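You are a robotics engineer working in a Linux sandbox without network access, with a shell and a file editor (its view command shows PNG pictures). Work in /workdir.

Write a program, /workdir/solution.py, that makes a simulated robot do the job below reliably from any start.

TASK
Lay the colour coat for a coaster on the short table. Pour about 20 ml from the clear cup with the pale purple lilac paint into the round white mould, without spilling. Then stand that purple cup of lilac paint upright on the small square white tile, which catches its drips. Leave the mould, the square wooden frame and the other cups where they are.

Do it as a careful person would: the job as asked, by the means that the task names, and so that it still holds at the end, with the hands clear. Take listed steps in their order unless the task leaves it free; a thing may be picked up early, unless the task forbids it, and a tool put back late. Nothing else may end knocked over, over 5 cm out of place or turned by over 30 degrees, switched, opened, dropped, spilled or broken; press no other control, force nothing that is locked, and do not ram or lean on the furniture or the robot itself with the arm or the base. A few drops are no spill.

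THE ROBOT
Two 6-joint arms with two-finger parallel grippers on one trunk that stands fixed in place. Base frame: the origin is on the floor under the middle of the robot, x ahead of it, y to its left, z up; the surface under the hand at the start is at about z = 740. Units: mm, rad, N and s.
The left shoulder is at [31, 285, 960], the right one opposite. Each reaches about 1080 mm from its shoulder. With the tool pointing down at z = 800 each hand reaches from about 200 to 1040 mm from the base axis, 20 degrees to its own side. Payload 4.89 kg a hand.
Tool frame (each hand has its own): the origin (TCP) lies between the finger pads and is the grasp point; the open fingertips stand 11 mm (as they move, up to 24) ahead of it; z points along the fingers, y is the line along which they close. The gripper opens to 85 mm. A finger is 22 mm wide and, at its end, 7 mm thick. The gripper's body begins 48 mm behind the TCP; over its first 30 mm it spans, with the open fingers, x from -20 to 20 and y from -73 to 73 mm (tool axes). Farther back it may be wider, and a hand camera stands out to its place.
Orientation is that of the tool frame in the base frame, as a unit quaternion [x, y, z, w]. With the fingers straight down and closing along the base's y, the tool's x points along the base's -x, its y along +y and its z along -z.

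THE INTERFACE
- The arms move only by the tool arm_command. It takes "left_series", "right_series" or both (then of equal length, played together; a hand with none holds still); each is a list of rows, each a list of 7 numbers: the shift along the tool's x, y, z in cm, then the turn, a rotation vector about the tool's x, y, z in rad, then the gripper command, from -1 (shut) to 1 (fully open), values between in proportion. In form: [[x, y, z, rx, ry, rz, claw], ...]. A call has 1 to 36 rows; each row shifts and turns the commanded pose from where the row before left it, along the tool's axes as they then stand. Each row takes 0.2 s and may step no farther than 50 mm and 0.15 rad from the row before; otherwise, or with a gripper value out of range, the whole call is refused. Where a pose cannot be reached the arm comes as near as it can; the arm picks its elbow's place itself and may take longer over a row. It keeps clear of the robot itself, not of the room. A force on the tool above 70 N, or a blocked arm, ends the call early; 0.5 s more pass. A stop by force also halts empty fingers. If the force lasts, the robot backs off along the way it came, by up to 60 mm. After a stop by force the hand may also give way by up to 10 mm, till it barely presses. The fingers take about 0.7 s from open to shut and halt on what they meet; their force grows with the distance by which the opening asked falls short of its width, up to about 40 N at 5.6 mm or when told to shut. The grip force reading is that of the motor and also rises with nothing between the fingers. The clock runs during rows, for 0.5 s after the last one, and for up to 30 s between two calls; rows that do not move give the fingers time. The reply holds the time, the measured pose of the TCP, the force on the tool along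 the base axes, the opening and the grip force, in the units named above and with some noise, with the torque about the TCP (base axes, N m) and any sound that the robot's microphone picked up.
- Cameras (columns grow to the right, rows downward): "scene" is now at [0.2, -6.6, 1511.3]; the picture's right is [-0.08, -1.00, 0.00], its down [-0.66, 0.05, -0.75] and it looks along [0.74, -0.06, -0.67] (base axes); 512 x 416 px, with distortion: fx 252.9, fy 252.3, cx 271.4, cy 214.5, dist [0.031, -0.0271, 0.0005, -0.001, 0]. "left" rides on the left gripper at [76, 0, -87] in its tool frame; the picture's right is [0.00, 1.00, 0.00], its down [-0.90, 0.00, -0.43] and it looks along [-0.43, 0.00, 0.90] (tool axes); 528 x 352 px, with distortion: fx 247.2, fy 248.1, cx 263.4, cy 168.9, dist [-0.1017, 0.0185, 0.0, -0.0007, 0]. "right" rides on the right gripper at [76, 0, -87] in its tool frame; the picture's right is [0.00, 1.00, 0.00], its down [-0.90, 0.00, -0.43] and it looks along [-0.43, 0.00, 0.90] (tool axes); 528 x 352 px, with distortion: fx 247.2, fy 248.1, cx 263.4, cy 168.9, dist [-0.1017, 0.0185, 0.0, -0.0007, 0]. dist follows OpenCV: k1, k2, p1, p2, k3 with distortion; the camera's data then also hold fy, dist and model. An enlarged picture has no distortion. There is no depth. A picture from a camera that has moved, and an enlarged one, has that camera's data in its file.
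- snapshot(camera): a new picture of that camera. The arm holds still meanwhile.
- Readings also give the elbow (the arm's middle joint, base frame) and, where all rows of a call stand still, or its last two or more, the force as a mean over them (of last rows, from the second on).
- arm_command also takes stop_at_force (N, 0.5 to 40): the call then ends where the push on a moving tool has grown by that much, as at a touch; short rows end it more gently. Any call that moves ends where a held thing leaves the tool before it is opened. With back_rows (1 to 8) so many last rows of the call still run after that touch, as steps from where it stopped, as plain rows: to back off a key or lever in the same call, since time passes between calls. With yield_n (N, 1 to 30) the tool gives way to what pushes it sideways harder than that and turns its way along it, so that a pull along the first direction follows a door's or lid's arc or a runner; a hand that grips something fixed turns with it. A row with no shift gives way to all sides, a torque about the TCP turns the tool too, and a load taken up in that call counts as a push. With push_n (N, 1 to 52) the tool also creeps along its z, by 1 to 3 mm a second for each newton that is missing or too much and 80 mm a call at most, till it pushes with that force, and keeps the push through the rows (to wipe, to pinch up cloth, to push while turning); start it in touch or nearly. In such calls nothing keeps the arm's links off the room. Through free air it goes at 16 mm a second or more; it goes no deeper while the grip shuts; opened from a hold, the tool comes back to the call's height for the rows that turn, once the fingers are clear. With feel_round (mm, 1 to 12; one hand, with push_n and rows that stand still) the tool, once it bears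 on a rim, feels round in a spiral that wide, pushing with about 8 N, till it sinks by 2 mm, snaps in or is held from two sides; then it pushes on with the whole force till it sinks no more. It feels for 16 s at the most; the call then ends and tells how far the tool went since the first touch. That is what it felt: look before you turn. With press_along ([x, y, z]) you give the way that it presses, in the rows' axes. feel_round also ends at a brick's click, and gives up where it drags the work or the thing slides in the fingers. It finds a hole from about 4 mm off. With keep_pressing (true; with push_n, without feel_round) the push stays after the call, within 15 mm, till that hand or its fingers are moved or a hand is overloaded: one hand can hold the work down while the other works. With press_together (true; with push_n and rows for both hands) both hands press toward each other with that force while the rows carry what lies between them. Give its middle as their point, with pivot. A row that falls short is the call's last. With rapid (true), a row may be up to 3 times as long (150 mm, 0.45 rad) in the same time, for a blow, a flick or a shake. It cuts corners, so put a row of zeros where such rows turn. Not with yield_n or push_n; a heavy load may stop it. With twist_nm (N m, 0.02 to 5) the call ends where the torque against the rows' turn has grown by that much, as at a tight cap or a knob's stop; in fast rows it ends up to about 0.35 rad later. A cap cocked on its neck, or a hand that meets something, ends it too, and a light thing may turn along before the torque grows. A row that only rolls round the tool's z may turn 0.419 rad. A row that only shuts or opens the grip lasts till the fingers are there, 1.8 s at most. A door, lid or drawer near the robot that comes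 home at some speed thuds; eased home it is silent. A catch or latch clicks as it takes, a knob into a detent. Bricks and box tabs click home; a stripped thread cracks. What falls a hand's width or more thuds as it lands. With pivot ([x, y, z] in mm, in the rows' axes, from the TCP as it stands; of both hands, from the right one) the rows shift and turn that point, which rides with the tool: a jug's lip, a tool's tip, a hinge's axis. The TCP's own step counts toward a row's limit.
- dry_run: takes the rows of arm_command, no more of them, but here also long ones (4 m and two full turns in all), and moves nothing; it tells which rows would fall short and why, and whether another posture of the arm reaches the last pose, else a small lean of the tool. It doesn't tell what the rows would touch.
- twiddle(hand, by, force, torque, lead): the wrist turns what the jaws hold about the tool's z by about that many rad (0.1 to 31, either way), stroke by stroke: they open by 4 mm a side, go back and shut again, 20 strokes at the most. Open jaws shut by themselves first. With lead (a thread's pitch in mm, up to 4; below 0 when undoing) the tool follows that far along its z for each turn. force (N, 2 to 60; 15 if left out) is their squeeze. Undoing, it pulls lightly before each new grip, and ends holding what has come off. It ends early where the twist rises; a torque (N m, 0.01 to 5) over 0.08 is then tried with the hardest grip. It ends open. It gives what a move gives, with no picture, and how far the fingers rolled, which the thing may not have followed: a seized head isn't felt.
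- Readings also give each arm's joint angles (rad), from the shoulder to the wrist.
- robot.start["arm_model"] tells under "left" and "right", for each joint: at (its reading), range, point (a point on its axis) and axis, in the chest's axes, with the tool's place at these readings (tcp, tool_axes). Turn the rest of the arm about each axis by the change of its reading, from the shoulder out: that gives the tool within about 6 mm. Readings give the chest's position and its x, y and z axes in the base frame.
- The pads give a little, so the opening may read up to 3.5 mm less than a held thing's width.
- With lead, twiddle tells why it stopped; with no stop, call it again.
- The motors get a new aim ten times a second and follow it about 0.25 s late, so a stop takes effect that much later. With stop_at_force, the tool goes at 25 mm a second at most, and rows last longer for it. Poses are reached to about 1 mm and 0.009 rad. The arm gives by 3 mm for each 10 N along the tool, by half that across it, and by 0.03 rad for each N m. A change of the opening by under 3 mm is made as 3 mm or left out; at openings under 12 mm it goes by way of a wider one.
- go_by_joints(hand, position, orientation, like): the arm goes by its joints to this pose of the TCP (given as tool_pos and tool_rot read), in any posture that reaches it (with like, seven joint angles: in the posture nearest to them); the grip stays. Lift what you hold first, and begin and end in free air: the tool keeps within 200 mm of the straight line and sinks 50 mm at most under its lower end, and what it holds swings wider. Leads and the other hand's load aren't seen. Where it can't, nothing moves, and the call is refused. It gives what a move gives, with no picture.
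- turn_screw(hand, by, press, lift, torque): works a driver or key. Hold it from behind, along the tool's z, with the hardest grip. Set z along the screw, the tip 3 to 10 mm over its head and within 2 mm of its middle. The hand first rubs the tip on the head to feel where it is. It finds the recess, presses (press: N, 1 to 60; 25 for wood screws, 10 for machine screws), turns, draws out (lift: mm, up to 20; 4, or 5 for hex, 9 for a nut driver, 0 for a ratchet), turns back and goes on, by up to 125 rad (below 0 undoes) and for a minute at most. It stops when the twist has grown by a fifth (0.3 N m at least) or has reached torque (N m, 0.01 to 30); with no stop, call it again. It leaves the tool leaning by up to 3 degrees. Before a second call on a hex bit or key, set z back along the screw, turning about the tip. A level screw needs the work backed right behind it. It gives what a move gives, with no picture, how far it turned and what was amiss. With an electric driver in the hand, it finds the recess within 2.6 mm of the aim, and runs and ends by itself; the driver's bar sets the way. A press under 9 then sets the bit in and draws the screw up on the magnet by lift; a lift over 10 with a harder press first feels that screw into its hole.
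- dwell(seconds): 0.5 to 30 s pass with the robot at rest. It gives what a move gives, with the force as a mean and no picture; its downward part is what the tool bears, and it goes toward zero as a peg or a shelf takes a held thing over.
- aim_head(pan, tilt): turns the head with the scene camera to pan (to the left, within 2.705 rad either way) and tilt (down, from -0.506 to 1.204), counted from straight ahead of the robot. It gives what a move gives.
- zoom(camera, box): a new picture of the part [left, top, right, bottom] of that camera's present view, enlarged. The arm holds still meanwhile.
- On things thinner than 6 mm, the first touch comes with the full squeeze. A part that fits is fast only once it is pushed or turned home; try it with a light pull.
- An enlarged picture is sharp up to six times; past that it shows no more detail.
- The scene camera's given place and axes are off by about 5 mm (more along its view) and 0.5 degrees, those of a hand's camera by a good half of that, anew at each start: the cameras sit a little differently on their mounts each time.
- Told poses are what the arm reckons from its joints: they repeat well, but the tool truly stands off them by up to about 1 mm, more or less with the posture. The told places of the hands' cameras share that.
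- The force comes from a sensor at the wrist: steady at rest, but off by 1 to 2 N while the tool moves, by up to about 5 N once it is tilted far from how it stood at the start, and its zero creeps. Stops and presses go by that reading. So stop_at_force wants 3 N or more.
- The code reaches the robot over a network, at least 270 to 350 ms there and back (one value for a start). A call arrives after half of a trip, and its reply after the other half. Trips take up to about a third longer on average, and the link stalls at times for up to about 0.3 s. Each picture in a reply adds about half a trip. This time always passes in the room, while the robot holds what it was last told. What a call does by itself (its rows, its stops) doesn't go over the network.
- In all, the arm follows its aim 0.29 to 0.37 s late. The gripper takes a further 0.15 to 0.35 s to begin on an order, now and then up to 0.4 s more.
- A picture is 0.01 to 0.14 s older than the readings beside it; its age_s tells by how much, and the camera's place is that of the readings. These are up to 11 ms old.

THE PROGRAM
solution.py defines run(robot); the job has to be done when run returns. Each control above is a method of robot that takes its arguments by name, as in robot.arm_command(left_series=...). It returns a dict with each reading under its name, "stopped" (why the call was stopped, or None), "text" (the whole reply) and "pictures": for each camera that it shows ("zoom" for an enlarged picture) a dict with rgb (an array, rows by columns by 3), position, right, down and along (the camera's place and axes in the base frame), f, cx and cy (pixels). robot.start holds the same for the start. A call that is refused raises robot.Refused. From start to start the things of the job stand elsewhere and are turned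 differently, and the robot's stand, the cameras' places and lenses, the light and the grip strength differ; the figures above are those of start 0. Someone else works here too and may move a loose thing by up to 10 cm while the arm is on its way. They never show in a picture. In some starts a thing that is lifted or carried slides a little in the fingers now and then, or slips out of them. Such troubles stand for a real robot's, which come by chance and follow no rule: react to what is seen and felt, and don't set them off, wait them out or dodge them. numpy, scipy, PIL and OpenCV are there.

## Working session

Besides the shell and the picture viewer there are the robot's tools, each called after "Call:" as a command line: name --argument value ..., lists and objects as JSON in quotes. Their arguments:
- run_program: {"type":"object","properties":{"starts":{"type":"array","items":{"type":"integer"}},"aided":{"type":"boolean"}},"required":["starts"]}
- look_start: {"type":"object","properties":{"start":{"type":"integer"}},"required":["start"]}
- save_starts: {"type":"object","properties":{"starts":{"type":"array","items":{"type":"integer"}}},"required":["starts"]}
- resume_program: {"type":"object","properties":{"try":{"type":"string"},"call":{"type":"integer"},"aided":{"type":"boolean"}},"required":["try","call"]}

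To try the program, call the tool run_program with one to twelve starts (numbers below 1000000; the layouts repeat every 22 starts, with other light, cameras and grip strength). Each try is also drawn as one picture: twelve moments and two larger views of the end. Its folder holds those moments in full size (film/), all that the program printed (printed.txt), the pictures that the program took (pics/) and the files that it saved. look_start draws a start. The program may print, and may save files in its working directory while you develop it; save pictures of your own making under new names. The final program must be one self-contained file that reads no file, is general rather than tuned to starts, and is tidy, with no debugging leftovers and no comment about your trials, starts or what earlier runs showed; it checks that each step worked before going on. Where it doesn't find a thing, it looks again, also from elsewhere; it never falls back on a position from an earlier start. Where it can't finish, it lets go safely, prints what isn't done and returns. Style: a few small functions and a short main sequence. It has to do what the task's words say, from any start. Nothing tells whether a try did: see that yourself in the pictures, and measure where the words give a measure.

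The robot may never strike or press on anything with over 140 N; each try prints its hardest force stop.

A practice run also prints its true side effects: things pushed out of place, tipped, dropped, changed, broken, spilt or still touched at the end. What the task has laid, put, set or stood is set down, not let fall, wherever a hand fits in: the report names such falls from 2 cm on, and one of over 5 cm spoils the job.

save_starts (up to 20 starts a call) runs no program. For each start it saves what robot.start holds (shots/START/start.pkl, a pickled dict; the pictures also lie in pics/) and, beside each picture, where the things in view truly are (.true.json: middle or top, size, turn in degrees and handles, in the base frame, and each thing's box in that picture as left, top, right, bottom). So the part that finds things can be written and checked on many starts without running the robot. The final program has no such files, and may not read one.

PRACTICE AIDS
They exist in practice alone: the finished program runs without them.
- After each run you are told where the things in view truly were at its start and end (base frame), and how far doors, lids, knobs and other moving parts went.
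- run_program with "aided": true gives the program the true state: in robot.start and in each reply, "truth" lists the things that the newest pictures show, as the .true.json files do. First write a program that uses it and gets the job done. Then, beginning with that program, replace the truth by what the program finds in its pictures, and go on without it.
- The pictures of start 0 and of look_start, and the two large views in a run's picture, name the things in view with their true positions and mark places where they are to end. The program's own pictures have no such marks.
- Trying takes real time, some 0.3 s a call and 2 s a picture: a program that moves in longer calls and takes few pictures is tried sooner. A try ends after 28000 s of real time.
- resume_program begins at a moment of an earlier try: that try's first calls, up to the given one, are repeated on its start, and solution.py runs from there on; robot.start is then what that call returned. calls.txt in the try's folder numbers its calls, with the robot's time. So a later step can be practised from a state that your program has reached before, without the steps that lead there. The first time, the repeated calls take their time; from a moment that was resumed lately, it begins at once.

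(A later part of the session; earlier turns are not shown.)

View /workdir/m.png

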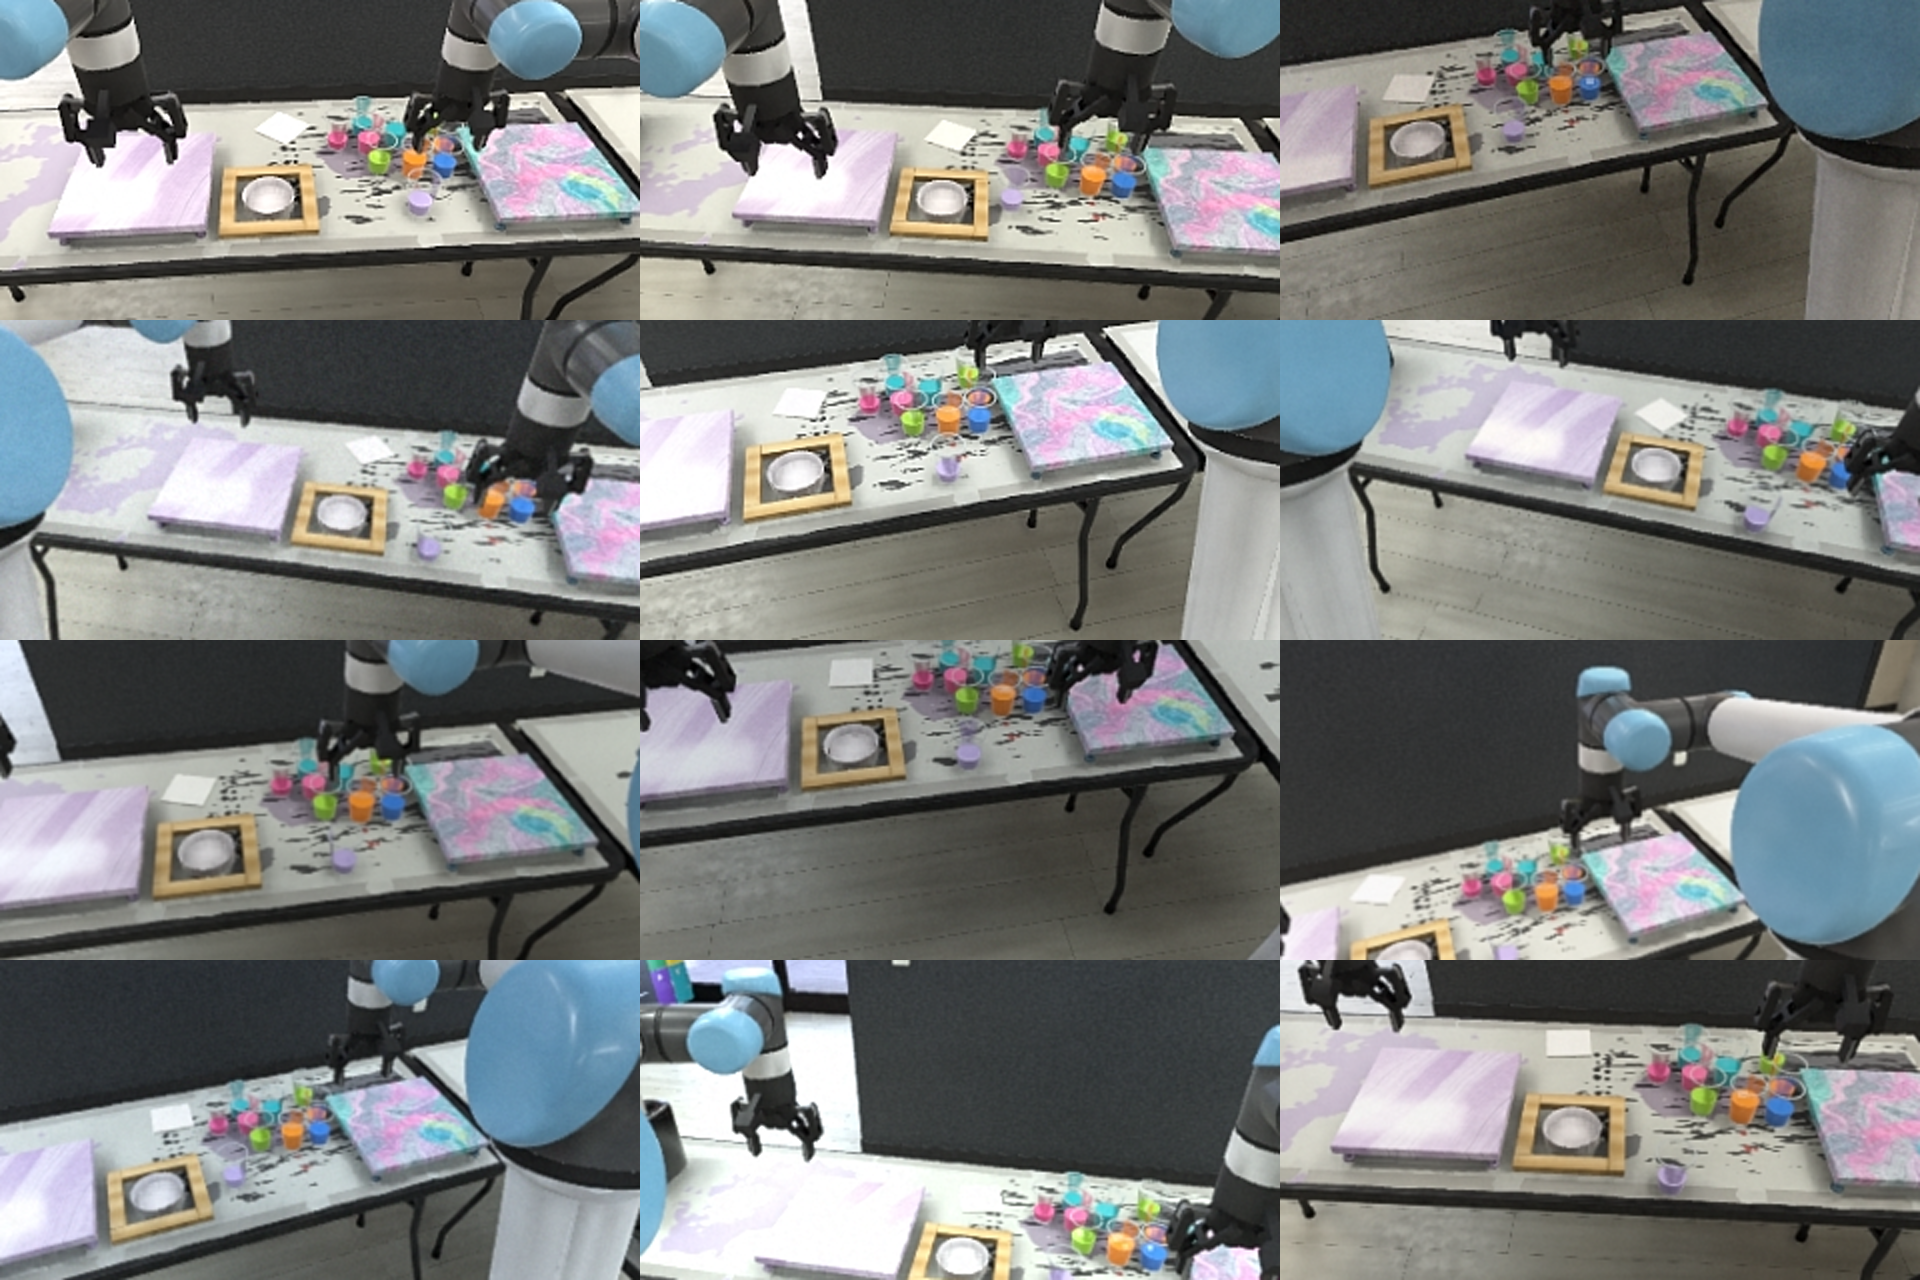

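View /workdir/r0.png

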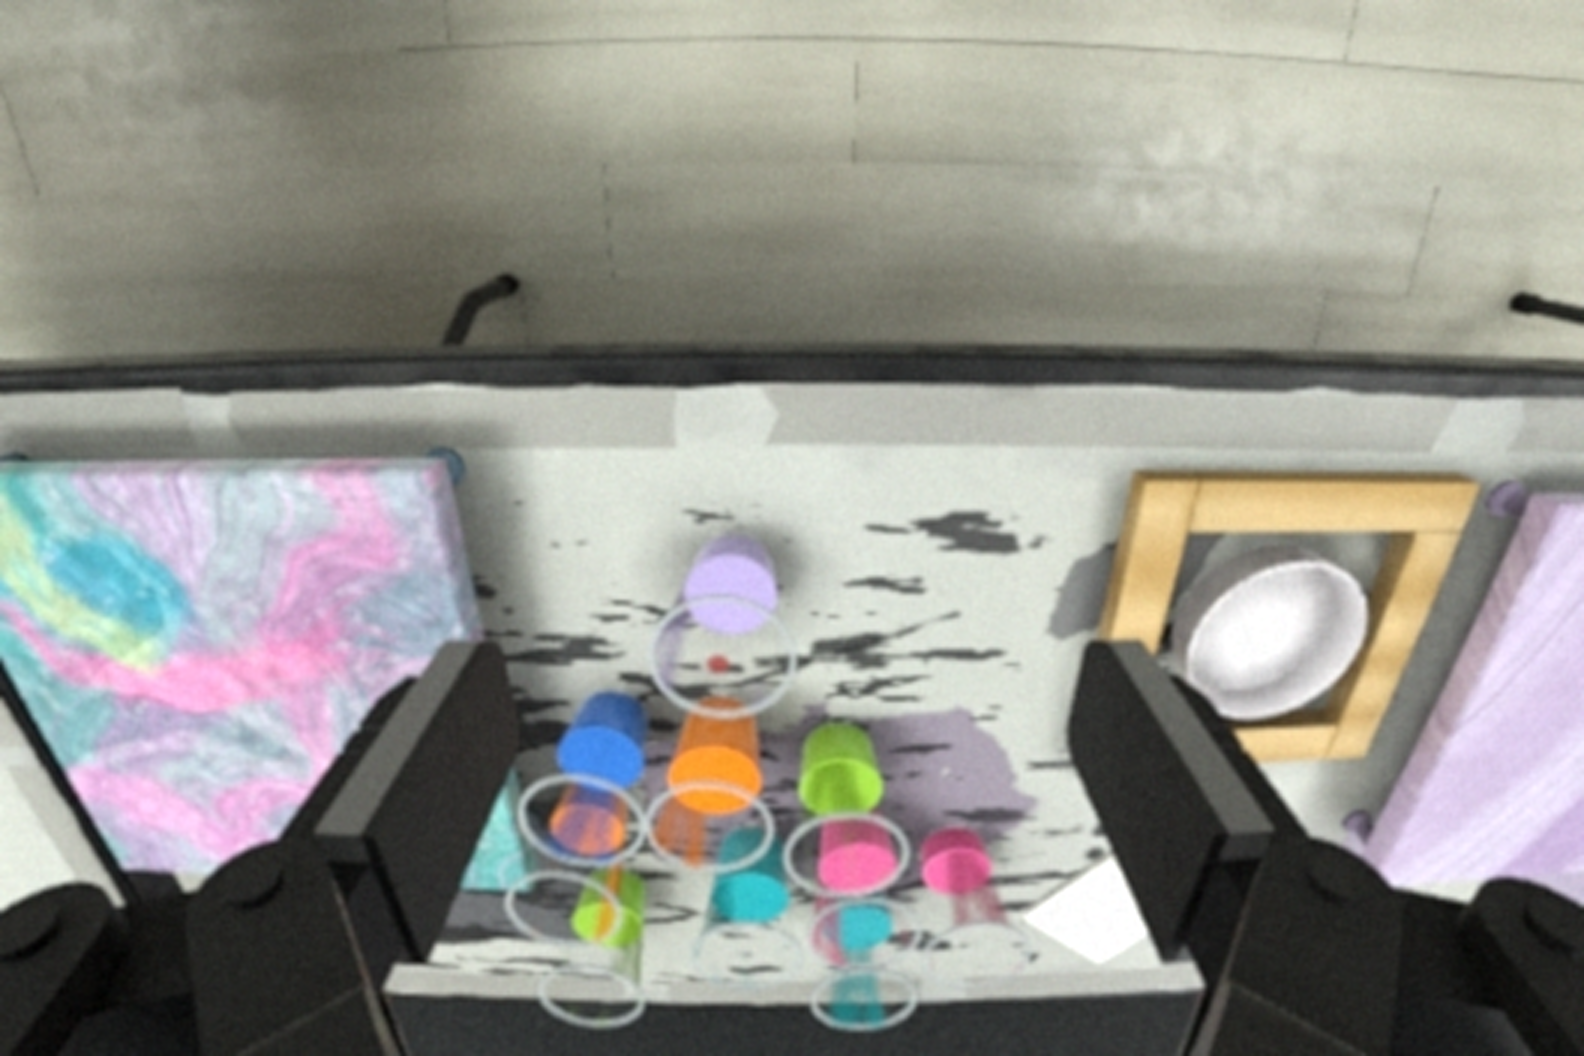

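```bash
cd /workdir && cat > kin.py <<'E'
import pickle,json,numpy as np
from scipy.spatial.transform import Rotation as Rot
from scipy.optimize import least_squares
d=pickle.load(open('shots/0/start.pkl','rb'))
AM=d['arm_model']
def fk(h,q,pts=False):
    m=AM[h]; R=np.eye(3); t=np.zeros(3); P=[]
    for i in range(7):
        ax=np.array(m['axis'][i]); p=np.array(m['point'][i])
        P.append(R@p+t+[0,0,960])
        if not ax.any(): continue
        r=Rot.from_rotvec(ax/np.linalg.norm(ax)*(q[i]-m['at'][i])).as_matrix()
        t=R@(p-r@p)+t; R=R@r
    out=(R@np.array(m['tcp'])+t+[0,0,960], R@np.array(m['tool_axes']).T)
    return out+(P,) if pts else out
def ik(h,p,R,q0=None):
    m=AM[h]; q0=np.array(m['at'] if q0 is None else q0); idx=[0,1,3,4,5,6]
    lo=np.array(m['range'])[idx,0]; hi=np.array(m['range'])[idx,1]
    def f(x):
        q=np.zeros(7); q[idx]=x; pp,RR=fk(h,q)
        return np.r_[pp-p,300*Rot.from_matrix(RR@R.T).as_rotvec()]
    r=least_squares(f,np.clip(q0[idx],lo+1e-4,hi-1e-4),bounds=(lo,hi),max_nfev=60)
    q=np.zeros(7); q[idx]=r.x
    return q,np.linalg.norm(r.fun)
def ori(psi,a):
    z=np.array([np.cos(a)*np.cos(psi),np.cos(a)*np.sin(psi),-np.sin(a)]); y=np.array([-np.sin(psi),np.cos(psi),0])
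    return np.c_[np.cross(y,z),y,z]
def truth(s):
    T={}
    for c in ['scene','left','right']:
        for t in json.load(open(f'shots/{s}/pics/000_{c}.true.json'))['things']:
            T.setdefault(t['name'],[])
            if t['centre'] not in T[t['name']]: T[t['name']].append(t['centre'])
    return T
if __name__=='__main__':
    np.set_printoptions(precision=2,suppress=True,linewidth=200)
    for a in (35,40,45,50,55):
      for dpsi in (-10,0,10,20,30):
        # max reach of right hand along a bearing
        b=np.radians(22); lo,hi=900,1150
        for _ in range(8):
            r=(lo+hi)/2
            p=np.array([60+r*np.cos(b),-420+r*np.sin(b),810])
            q,e=ik('right',p,ori(b+np.radians(dpsi),np.radians(a)))
            if e<0.3: lo=r; qq=q
            else: hi=r
        print(a,dpsi,round(lo),qq,np.array(fk('right',qq,True)[2])[3:,2])
E
python3 kin.py
```

```text
35 -10 1074 [0.27 1.67 0.   0.03 2.66 1.62 0.03] [918.66 866.96 867.01 891.56]
35 0 1078 [ 0.23  1.66  0.    0.05  2.67  1.45 -0.09] [922.11 867.22 867.27 891.55]
35 10 1077 [ 0.19  1.67  0.    0.03  2.63  1.27 -0.22] [919.63 868.82 868.87 891.57]
35 20 1070 [ 0.16  1.65  0.    0.06  2.58  1.11 -0.36] [925.59 872.08 872.13 891.55]
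35 30 1059 [ 0.12  1.65  0.    0.05  2.49  0.95 -0.52] [928.25 877.76 877.8  891.55]
40 -10 1070 [0.27 1.63 0.   0.07 2.56 1.62 0.04] [936.64 889.03 889.07 901.38]
40 0 1074 [ 0.23  1.63  0.    0.06  2.55  1.45 -0.1 ] [935.   889.33 889.38 901.38]
40 10 1073 [ 0.2   1.64  0.    0.03  2.51  1.3  -0.24] [931.26 891.13 891.18 901.38]
40 20 1067 [ 0.16  1.63  0.    0.03  2.46  1.14 -0.39] [933.14 894.74 894.78 901.39]
40 30 1056 [ 0.13  1.61  0.    0.07  2.39  1.   -0.56] [944.29 900.78 900.82 901.38]
45 -10 1064 [0.27 1.61 0.   0.05 2.44 1.61 0.04] [944.85 910.49 910.53 910.52]
45 0 1068 [ 0.23  1.61  0.    0.03  2.43  1.46 -0.11] [941.49 910.78 910.82 910.51]
45 10 1066 [ 0.2   1.59  0.    0.08  2.42  1.32 -0.26] [951.8  912.77 912.81 910.52]
45 20 1061 [ 0.17  1.61  0.    0.03  2.34  1.18 -0.42] [944.49 916.54 916.58 910.51]
45 30 1051 [ 0.14  1.6   0.    0.03  2.26  1.06 -0.6 ] [947.68 922.66 922.69 910.52]
50 -10 1055 [0.26 1.57 0.   0.08 2.34 1.61 0.04] [961.   931.19 931.23 918.89]
50 0 1058 [ 0.23  1.56  0.    0.09  2.34  1.48 -0.11] [963.07 931.55 931.59 918.89]
50 10 1057 [ 0.21  1.56  0.    0.08  2.31  1.35 -0.28] [962.68 933.54 933.58 918.89]
50 20 1052 [ 0.18  1.57  0.    0.06  2.25  1.22 -0.44] [959.66 937.36 937.39 918.89]
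50 30 1044 [ 0.15  1.57  0.    0.03  2.16  1.11 -0.63] [958.4  943.26 943.29 918.88]
55 -10 1045 [0.26 1.54 0.   0.08 2.23 1.6  0.04] [971.61 950.96 950.99 926.43]
55 0 1047 [ 0.24  1.55  0.    0.06  2.22  1.49 -0.12] [968.47 951.33 951.36 926.43]
55 10 1046 [ 0.21  1.55  0.    0.05  2.19  1.37 -0.29] [967.53 953.29 953.32 926.43]
55 20 1042 [ 0.18  1.55  0.    0.06  2.14  1.27 -0.46] [969.78 956.97 957.   926.43]
55 30 1033 [ 0.16  1.53  0.    0.07  2.08  1.17 -0.65] [976.38 962.54 962.57 926.43]
```

```bash
cd /workdir && cat > solution.py <<'E'
import numpy as np, cv2, pickle
from scipy.spatial.transform import Rotation as Rot
np.set_printoptions(precision=2,suppress=True,linewidth=200)
def ori(psi,a):
    z=np.array([np.cos(a)*np.cos(psi),np.cos(a)*np.sin(psi),-np.sin(a)]); y=np.array([-np.sin(psi),np.cos(psi),0])
    return np.c_[np.cross(y,z),y,z]
S={}
def pose(h): return np.array(S['r'][h+'_tool_pos']),Rot.from_quat(S['r'][h+'_tool_rot']).as_matrix()
def move(robot,h,p,R,claw,step=35,turn=0.1,**kw):
    p0,R0=pose(h); rv=Rot.from_matrix(R0.T@R).as_rotvec()
    n=int(max(1,np.ceil(np.linalg.norm(p-p0)/step),np.ceil(np.linalg.norm(rv)/turn)))
    rows=[];Rc=R0
    for i in range(n):
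        rows.append([*(Rc.T@(p-p0)/n/10),*(rv/n),claw]); Rc=Rc@Rot.from_rotvec(rv/n).as_matrix()
    for i in range(0,n,36):
        S['r']=robot.arm_command(**{h+'_series':[[float(x) for x in r] for r in rows[i:i+36]]},**kw)
    print('move',p,'->',pose(h)[0],S['r']['stopped'],list(S['r']['pictures']))
def proj(pic,P):
    d=np.array(P)-pic['position']; x=d@pic['right']/(d@pic['along']); y=d@pic['down']/(d@pic['along'])
    k=pic.get('dist',[0]*5); r2=x*x+y*y; s=1+k[0]*r2+k[1]*r2*r2
    return np.array([pic['cx']+pic['f']*x*s,pic['cy']+pic.get('fy',pic['f'])*y*s])
def run(robot):
    S['r']=robot.start
    T=robot.start['truth']; print(T)
    cup=np.array([730,-301,740.])
    h='right'; psi=0.2; R=ori(psi,np.radians(45)); fw=np.array([np.cos(psi),np.sin(psi),0])
    sc=robot.start['pictures']['scene']
    for P,w in ((cup+[0,0,40],22),((770,15,752),30),((1028,-24,743),30)):
        u,v=proj(sc,P); r=robot.zoom(camera='scene',box=[u-w*1.2,v-w,u+w*1.2,v+w])
    print({k:v for k,v in r['pictures']['zoom'].items() if k!='rgb'},r['pictures']['zoom']['rgb'].shape); print(r['text'])
    g=cup+[0,0,62]
    move(robot,h,g-fw*70+[0,0,70],R,1)
    print(S['r']['text'])
    robot.snapshot(camera=h)
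    move(robot,h,g-fw*70,R,1)
    r=robot.snapshot(camera=h)
    u,v=proj(r['pictures'][h],cup+[0,0,42]); r=robot.zoom(camera=h,box=[u-105,v-70,u+105,v+70])
    move(robot,h,g,R,1,step=15)
    r=robot.snapshot(camera=h)
    print(robot.dwell(seconds=2)['text'])
    for w in (72,68,65,62,59,56):
        c=w/42.5-1
        S['r']=robot.arm_command(right_series=[[0,0,0,0,0,0,c]]*3); r=S['r']
        print(w,r['right_opening'],r['right_finger_force'],r['right_ft_force'])
    robot.snapshot(camera=h)
    move(robot,h,g+[0,0,40],R,c,step=10)
    r=robot.snapshot(camera=h)
    print(r['truth'])
    for i in range(4):
        r=robot.dwell(seconds=3); print(r['right_ft_force'],r['right_torque'])
    print(r['text'])
E
```

```text
(no output)
```

Call:
run_program --starts '[0]' --aided true

```text
start 0: the program ran to its end; ended at 43 s after 24 calls; force stops 0; side effects: cup lilac is still touched; picture: runs/003_start0/film.png
truly, at the start (base frame, mm): paint cup middle [730.0, -301.0, 783.0], turned -71.0 degrees; coaster mold middle [770.0, 15.0, 752.0], turned -90.0 degrees; ceramic tile middle [1028.0, -24.0, 743.0], turned -131.0 degrees; paint cup middle [842.0, -313.0, 783.0], turned -25.0 degrees; paint cup middle [838.0, -381.0, 783.0], turned 9.0 degrees; paint cup middle [863.0, -239.0, 783.0], turned -141.0 degrees; paint cup middle [933.0, -226.0, 783.0], turned -38.0 degrees; paint cup middle [913.0, -402.0, 783.0], turned 83.0 degrees; painting on push pins middle [818.0, 284.0, 764.0], turned -90.0 degrees; unpinned stretcher frame middle [770.0, 15.0, 749.0], turned -90.0 degrees; paint cup middle [956.0, -296.0, 783.0], turned -105.0 degrees; painting on push pins middle [799.0, -586.0, 764.0], turned -90.0 degrees
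truly, at the end (base frame, mm): paint cup middle [731.0, -301.0, 821.0], turned -71.0 degrees; coaster mold middle [770.0, 15.0, 752.0], turned -90.0 degrees; ceramic tile middle [1028.0, -24.0, 743.0], turned -131.0 degrees; paint cup middle [842.0, -313.0, 783.0], turned -25.0 degrees; paint cup middle [838.0, -381.0, 783.0], turned 9.0 degrees; paint cup middle [863.0, -239.0, 783.0], turned -141.0 degrees; paint cup middle [913.0, -402.0, 783.0], turned 83.0 degrees; paint cup middle [933.0, -226.0, 783.0], turned -38.0 degrees; paint cup middle [956.0, -296.0, 783.0], turned -105.0 degrees; paint cup middle [958.0, -155.0, 783.0], turned -163.0 degrees; paint cup middle [1002.0, -222.0, 783.0], turned 14.0 degrees; paint cup middle [1000.0, -398.0, 783.0], turned 135.0 degrees; painting on push pins middle [799.0, -586.0, 764.0], turned -90.0 degrees; unpinned stretcher frame middle [770.0, 15.0, 749.0], turned -90.0 degrees; painting on push pins middle [818.0, 284.0, 764.0], turned -90.0 degrees
 [838.0, -381.0, 783.0], 'size': [66.0, 63.0, 85.0], 'yaw': 9.0, 'tilt': 0, 'foot_top_z': [740.0, 825.0]}, {'name': 'paint cup', 'centre': [863.0, -239.0, 783.0], 'size': [66.0, 63.0, 85.0], 'yaw': -141.0, 'tilt': 0, 'foot_top_z': [740.0, 825.0]}, {'name': 'paint cup', 'centre': [913.0, -402.0, 783.0], 'size': [66.0, 63.0, 85.0], 'yaw': 83.0, 'tilt': 0, 'foot_top_z': [740.0, 825.0]}, {'name': 'paint cup', 'centre': [933.0, -226.0, 783.0], 'size': [66.0, 63.0, 85.0], 'yaw': -38.0, 'tilt': 0, 'foot_top_z': [740.0, 825.0]}, {'name': 'paint cup', 'centre': [956.0, -296.0, 783.0], 'size': [66.0, 63.0, 85.0], 'yaw': -105.0, 'tilt': 0, 'foot_top_z': [740.0, 825.0]}, {'name': 'paint cup', 'centre': [958.0, -155.0, 783.0], 'size': [66.0, 63.0, 85.0], 'yaw': -163.0, 'tilt': 0, 'foot_top_z':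 [740.0, 825.0]}, {'name': 'paint cup', 'centre': [1002.0, -222.0, 783.0], 'size': [66.0, 63.0, 85.0], 'yaw': 14.0, 'tilt': 0, 'foot_top_z': [740.0, 825.0]}, {'name': 'paint cup', 'centre': [1000.0, -398.0, 783.0], 'size': [66.0, 63.0, 85.0], 'yaw': 135.0, 'tilt': 0, 'foot_top_z': [740.0, 825.0]}, {'name': 'painting on push pins', 'centre': [799.0, -586.0, 764.0], 'size': [295.0, 295.0, 48.0], 'yaw': -90.0, 'tilt': 0, 'foot_top_z': [740.0, 788.0]}, {'name': 'unpinned stretcher frame', 'centre': [770.0, 15.0, 749.0], 'size': [200.0, 200.0, 18.0], 'yaw': -90.0, 'tilt': 0, 'foot_top_z': [740.0, 758.0]}, {'name': 'painting on push pins', 'centre': [818.0, 284.0, 764.0], 'size': [295.0, 295.0, 48.0], 'yaw': -90.0, 'tilt': 0, 'foot_top_z': [740.0, 788.0]}]
[-0.7, -0.7, -1.7] [0.1, -0.2, 0.06]
[-0.9, -0.9, -1.5] [0.12, -0.2, 0.08]
[-0.6, -1.0, -1.7] [0.13, -0.18, 0.09]
[-0.4, -1.0, -1.9] [0.13, -0.18, 0.1]
time: 42.8
left_tool_pos: [529.8, 182.5, 1079.9]
left_tool_rot: [0.0, 1.0, 0.0, 0.0]
left_ft_force: [0.0, 0.0, 0.0]
left_mean force: [0.05, 0.09, 0.07]
left_torque: [0.02, -0.01, 0.0]
left_opening: 85.1
left_finger_force: 0.1
left_joint angles: [0.211, 0.052, 0.0, 1.679, 1.731, 1.571, 0.209]
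left_elbow: [80.1, 409.1, 1383.9]
right_tool_pos: [730.4, -301.2, 841.5]
right_tool_rot: [-0.09, 0.92, 0.04, 0.38]
right_ft_force: [-0.4, -1.0, -1.9]
right_mean force: [-0.62, -0.83, -1.64]
right_torque: [0.13, -0.18, 0.1]
right_opening: 60.4
right_finger_force: 19.8
right_joint angles: [-0.099, 0.644, 0.0, 2.065, 3.47, 1.36, -0.209]
right_elbow: [315.1, -437.9, 1300.0]
chest position: [0.0, -0.1, 960.0]
chest axes: [[1.0, 0.0, 0.0], [0.0, 1.0, 0.0], [0.0, 0.0, 1.0]]
head pan, tilt: [-0.077, 0.73]
```

```bash
cd /workdir && ls -R runs/003_start0; cut -c1-400 runs/003_start0/printed.txt | head -70; cat runs/003_start0/calls.txt | cut -c1-200
```

```text
runs/003_start0:
calls.txt
film
film.png
pics
printed.txt
solution.py

runs/003_start0/film:
00_0s.png
01_6s.png
02_6s.png
03_13s.png
04_18s.png
05_18s.png
06_24s.png
07_24s.png
08_31s.png
09_39s.png
10_39s.png
11_43s.png

runs/003_start0/pics:
000_left.json
000_left.png
000_right.json
000_right.png
000_scene.json
000_scene.png
001_zoom.json
001_zoom.png
002_zoom.json
002_zoom.png
003_zoom.json
003_zoom.png
005_right.json
005_right.png
008_right.json
008_right.png
009_zoom.json
009_zoom.png
011_right.json
011_right.png
022_right.json
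022_right.png
024_right.json
024_right.png
[{'name': 'paint cup', 'centre': [730.0, -301.0, 783.0], 'size': [66.0, 63.0, 85.0], 'yaw': -71.0, 'tilt': 0, 'foot_top_z': [740.0, 825.0]}, {'name': 'coaster mold', 'centre': [770.0, 15.0, 752.0], 'size': [110.0, 107.0, 24.0], 'yaw': -90.0, 'tilt': 0, 'foot_top_z': [740.0, 764.0]}, {'name': 'ceramic tile', 'centre': [1028.0, -24.0, 743.0], 'size': [100.0, 100.0, 7.0], 'yaw': -131.0, 'tilt': 0, 'f
{'position': array([   0.2,   -6.6, 1511.3]), 'right': array([-0.08, -1.  ,  0.  ]), 'down': array([-0.66,  0.05, -0.75]), 'along': array([ 0.74, -0.06, -0.67]), 'f': 1751.4, 'cx': 340.1, 'cy': 359.6, 'age_s': 0.014} (416, 512, 3)
6.93 times; it has an f, cx and cy of its own
move [ 661.4  -314.91  872.  ] -> [ 662.  -315.2  872.4] None []
time: 4.2
left_tool_pos: [529.8, 182.5, 1079.9]
left_tool_rot: [0.0, 1.0, 0.0, 0.0]
left_ft_force: [0.5, 0.1, 0.0]
left_torque: [0.0, 0.07, 0.0]
left_opening: 85.1
left_finger_force: 0.1
left_joint angles: [0.211, 0.052, 0.0, 1.679, 1.731, 1.571, 0.209]
left_elbow: [80.1, 409.1, 1383.9]
right_tool_pos: [662.0, -315.2, 872.4]
right_tool_rot: [-0.091, 0.92, 0.037, 0.379]
right_ft_force: [-0.4, 1.1, -0.2]
right_torque: [-0.12, -0.07, -0.09]
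right_opening: 85.1
right_finger_force: 0.2
right_joint angles: [-0.145, 0.476, 0.0, 2.267, 3.498, 1.332, -0.248]
right_elbow: [254.1, -441.0, 1337.9]
right joints allow a turn about the tool's z of: [3.316, -2.793]
chest position: [0.1, -0.1, 960.0]
chest axes: [[1.0, 0.0, -0.0001], [0.0, 1.0, 0.0], [0.0001, 0.0, 1.0]]
head pan, tilt: [-0.077, 0.73]
move [ 661.4  -314.91  802.  ] -> [ 661.4 -314.2  801.2] None []
move [ 730. -301.  802.] -> [ 729.8 -301.2  802.6] None []
time: 12.9
left_tool_pos: [529.8, 182.5, 1079.9]
left_tool_rot: [0.0, 1.0, 0.0, 0.0]
left_ft_force: [0.2, -0.1, 0.0]
left_mean force: [0.1, 0.18, 0.08]
left_torque: [0.01, 0.02, 0.01]
left_opening: 85.1
left_finger_force: 0.0
left_joint angles: [0.211, 0.052, 0.0, 1.679, 1.731, 1.571, 0.209]
left_elbow: [80.1, 409.1, 1383.9]
right_tool_pos: [729.7, -301.2, 802.7]
right_tool_rot: [-0.094, 0.919, 0.042, 0.381]
right_ft_force: [-0.6, 0.8, -0.3]
right_mean force: [-0.76, 0.66, -0.2]
right_torque: [-0.09, -0.09, -0.08]
right_opening: 85.1
right_finger_force: 0.0
right_joint angles: [-0.103, 0.74, 0.0, 2.058, 3.56, 1.351, -0.218]
right_elbow: [346.1, -441.9, 1274.2]
chest position: [0.0, -0.1, 960.0]
chest axes: [[1.0, 0.0, 0.0], [0.0, 1.0, 0.0], [0.0, 0.0, 1.0]]
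head pan, tilt: [-0.077, 0.73]
72 72.3 0.0 [-0.6, 0.8, -0.4]
68 68.0 0.0 [-0.9, 0.9, -0.3]
65 65.3 0.1 [-0.8, 0.8, 0.2]
62 62.4 0.9 [-0.8, 0.7, -0.1]
59 60.7 9.9 [-0.7, 0.5, 0.2]
56 60.4 19.3 [-0.4, -0.3, 0.6]
move [ 730. -301.  842.] -> [ 730.4 -301.2  841.6] None []
[{'name': 'paint cup', 'centre': [730.0, -301.0, 821.0], 'size': [66.0, 63.0, 85.0], 'yaw': -71.0, 'tilt': 1, 'foot_top_z': [778.0, 865.0]}, {'name': 'coaster mold', 'centre': [770.0, 15.0, 752.0], 'size': [110.0, 107.0, 24.0], 'yaw': -90.0, 'tilt': 0, 'foot_top_z': [740.0, 764.0]}, {'name': 'ceramic tile', 'centre': [1028.0, -24.0, 743.0], 'size': [100.0, 100.0, 7.0], 'yaw': -131.0, 'tilt': 0, 'f
[-0.7, -0.7, -1.7] [0.1, -0.2, 0.06]
[-0.9, -0.9, -1.5] [0.12, -0.2, 0.08]
[-0.6, -1.0, -1.7] [0.13, -0.18, 0.09]
[-0.4, -1.0, -1.9] [0.13, -0.18, 0.1]
time: 42.8
left_tool_pos: [529.8, 182.5, 1079.9]
left_tool_rot: [0.0, 1.0, 0.0, 0.0]
left_ft_force: [0.0, 0.0, 0.0]
left_mean force: [0.05, 0.09, 0.07]
left_torque: [0.02, -0.01, 0.0]
left_opening: 85.1
left_finger_force: 0.1
left_joint angles: [0.211, 0.052, 0.0, 1.679, 1.731, 1.571, 0.209]
1 0.2 s zoom
2 0.7 s zoom
3 1.2 s zoom
4 4.2 s arm_command
5 4.6 s snapshot
6 6.4 s arm_command
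7 6.7 s snapshot
8 7.2 s zoom
9 9.5 s arm_command
10 9.8 s snapshot
11 12.9 s dwell
12 14.9 s arm_command
13 16.5 s arm_command
14 18.2 s arm_command
15 19.8 s arm_command
16 22.6 s arm_command
17 24.5 s arm_command
18 24.8 s snapshot
19 26.8 s arm_command
20 27.2 s snapshot
21 31.2 s dwell
22 35.1 s dwell
23 39.0 s dwell
24 42.8 s dwell
```

View /workdir/runs/003_start0/film.png

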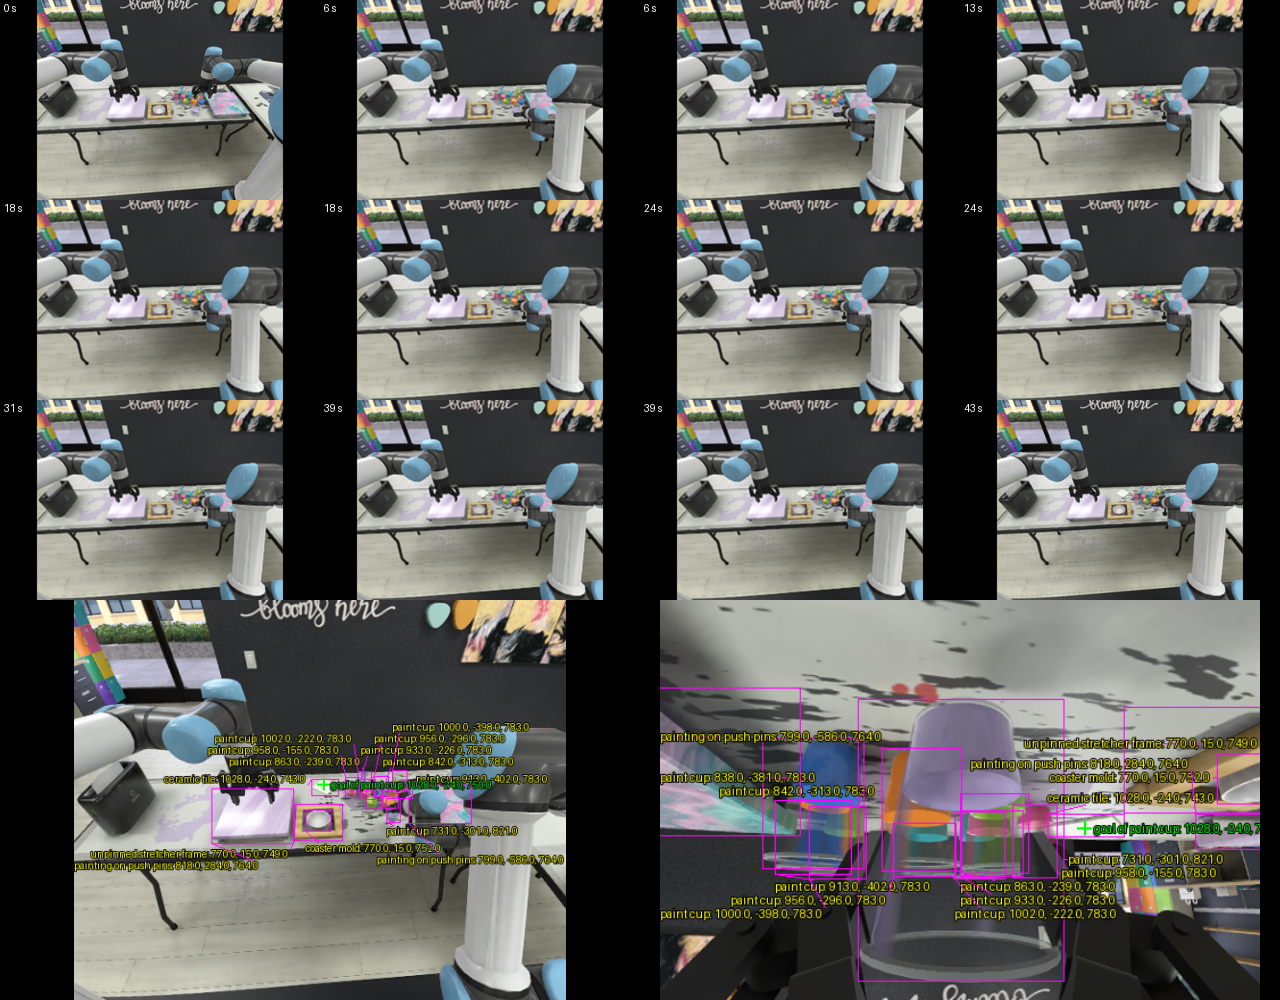

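```bash
cd /workdir && cat > sheet.py <<'E'
import sys,cv2,numpy as np
# usage: sheet.py out cols scale files...
out,cols,sc=sys.argv[1],int(sys.argv[2]),float(sys.argv[3])
ims=[]
for f in sys.argv[4:]:
    im=cv2.imread(f); c=np.zeros((416,528,3),np.uint8) if any(cv2.imread(g).shape[0]>352 for g in sys.argv[4:]) else np.zeros((352,528,3),np.uint8)
    if im.shape[1]>528 or im.shape[0]>c.shape[0]:
        k=min(528/im.shape[1],c.shape[0]/im.shape[0]); im=cv2.resize(im,None,fx=k,fy=k,interpolation=cv2.INTER_AREA)
    c[:im.shape[0],:im.shape[1]]=im
    c=cv2.resize(c,None,fx=sc,fy=sc,interpolation=cv2.INTER_AREA if sc<1 else cv2.INTER_CUBIC)
    p=f.split('/'); cv2.putText(c,(p[-3][-10:] if len(p)>2 else '')+' '+p[-1][:-4],(3,14),0,0.45,(0,255,255),1)
    ims.append(c)
while len(ims)%cols: ims.append(ims[0]*0)
cv2.imwrite(out,np.vstack([np.hstack(ims[i:i+cols]) for i in range(0,len(ims),cols)]))
E
P=runs/003_start0/pics; python3 sheet.py m.png 3 1 $P/001_zoom.png $P/002_zoom.png $P/003_zoom.png $P/005_right.png $P/008_right.png $P/009_zoom.png $P/011_right.png $P/022_right.png $P/024_right.png
```

```text
(no output)
```

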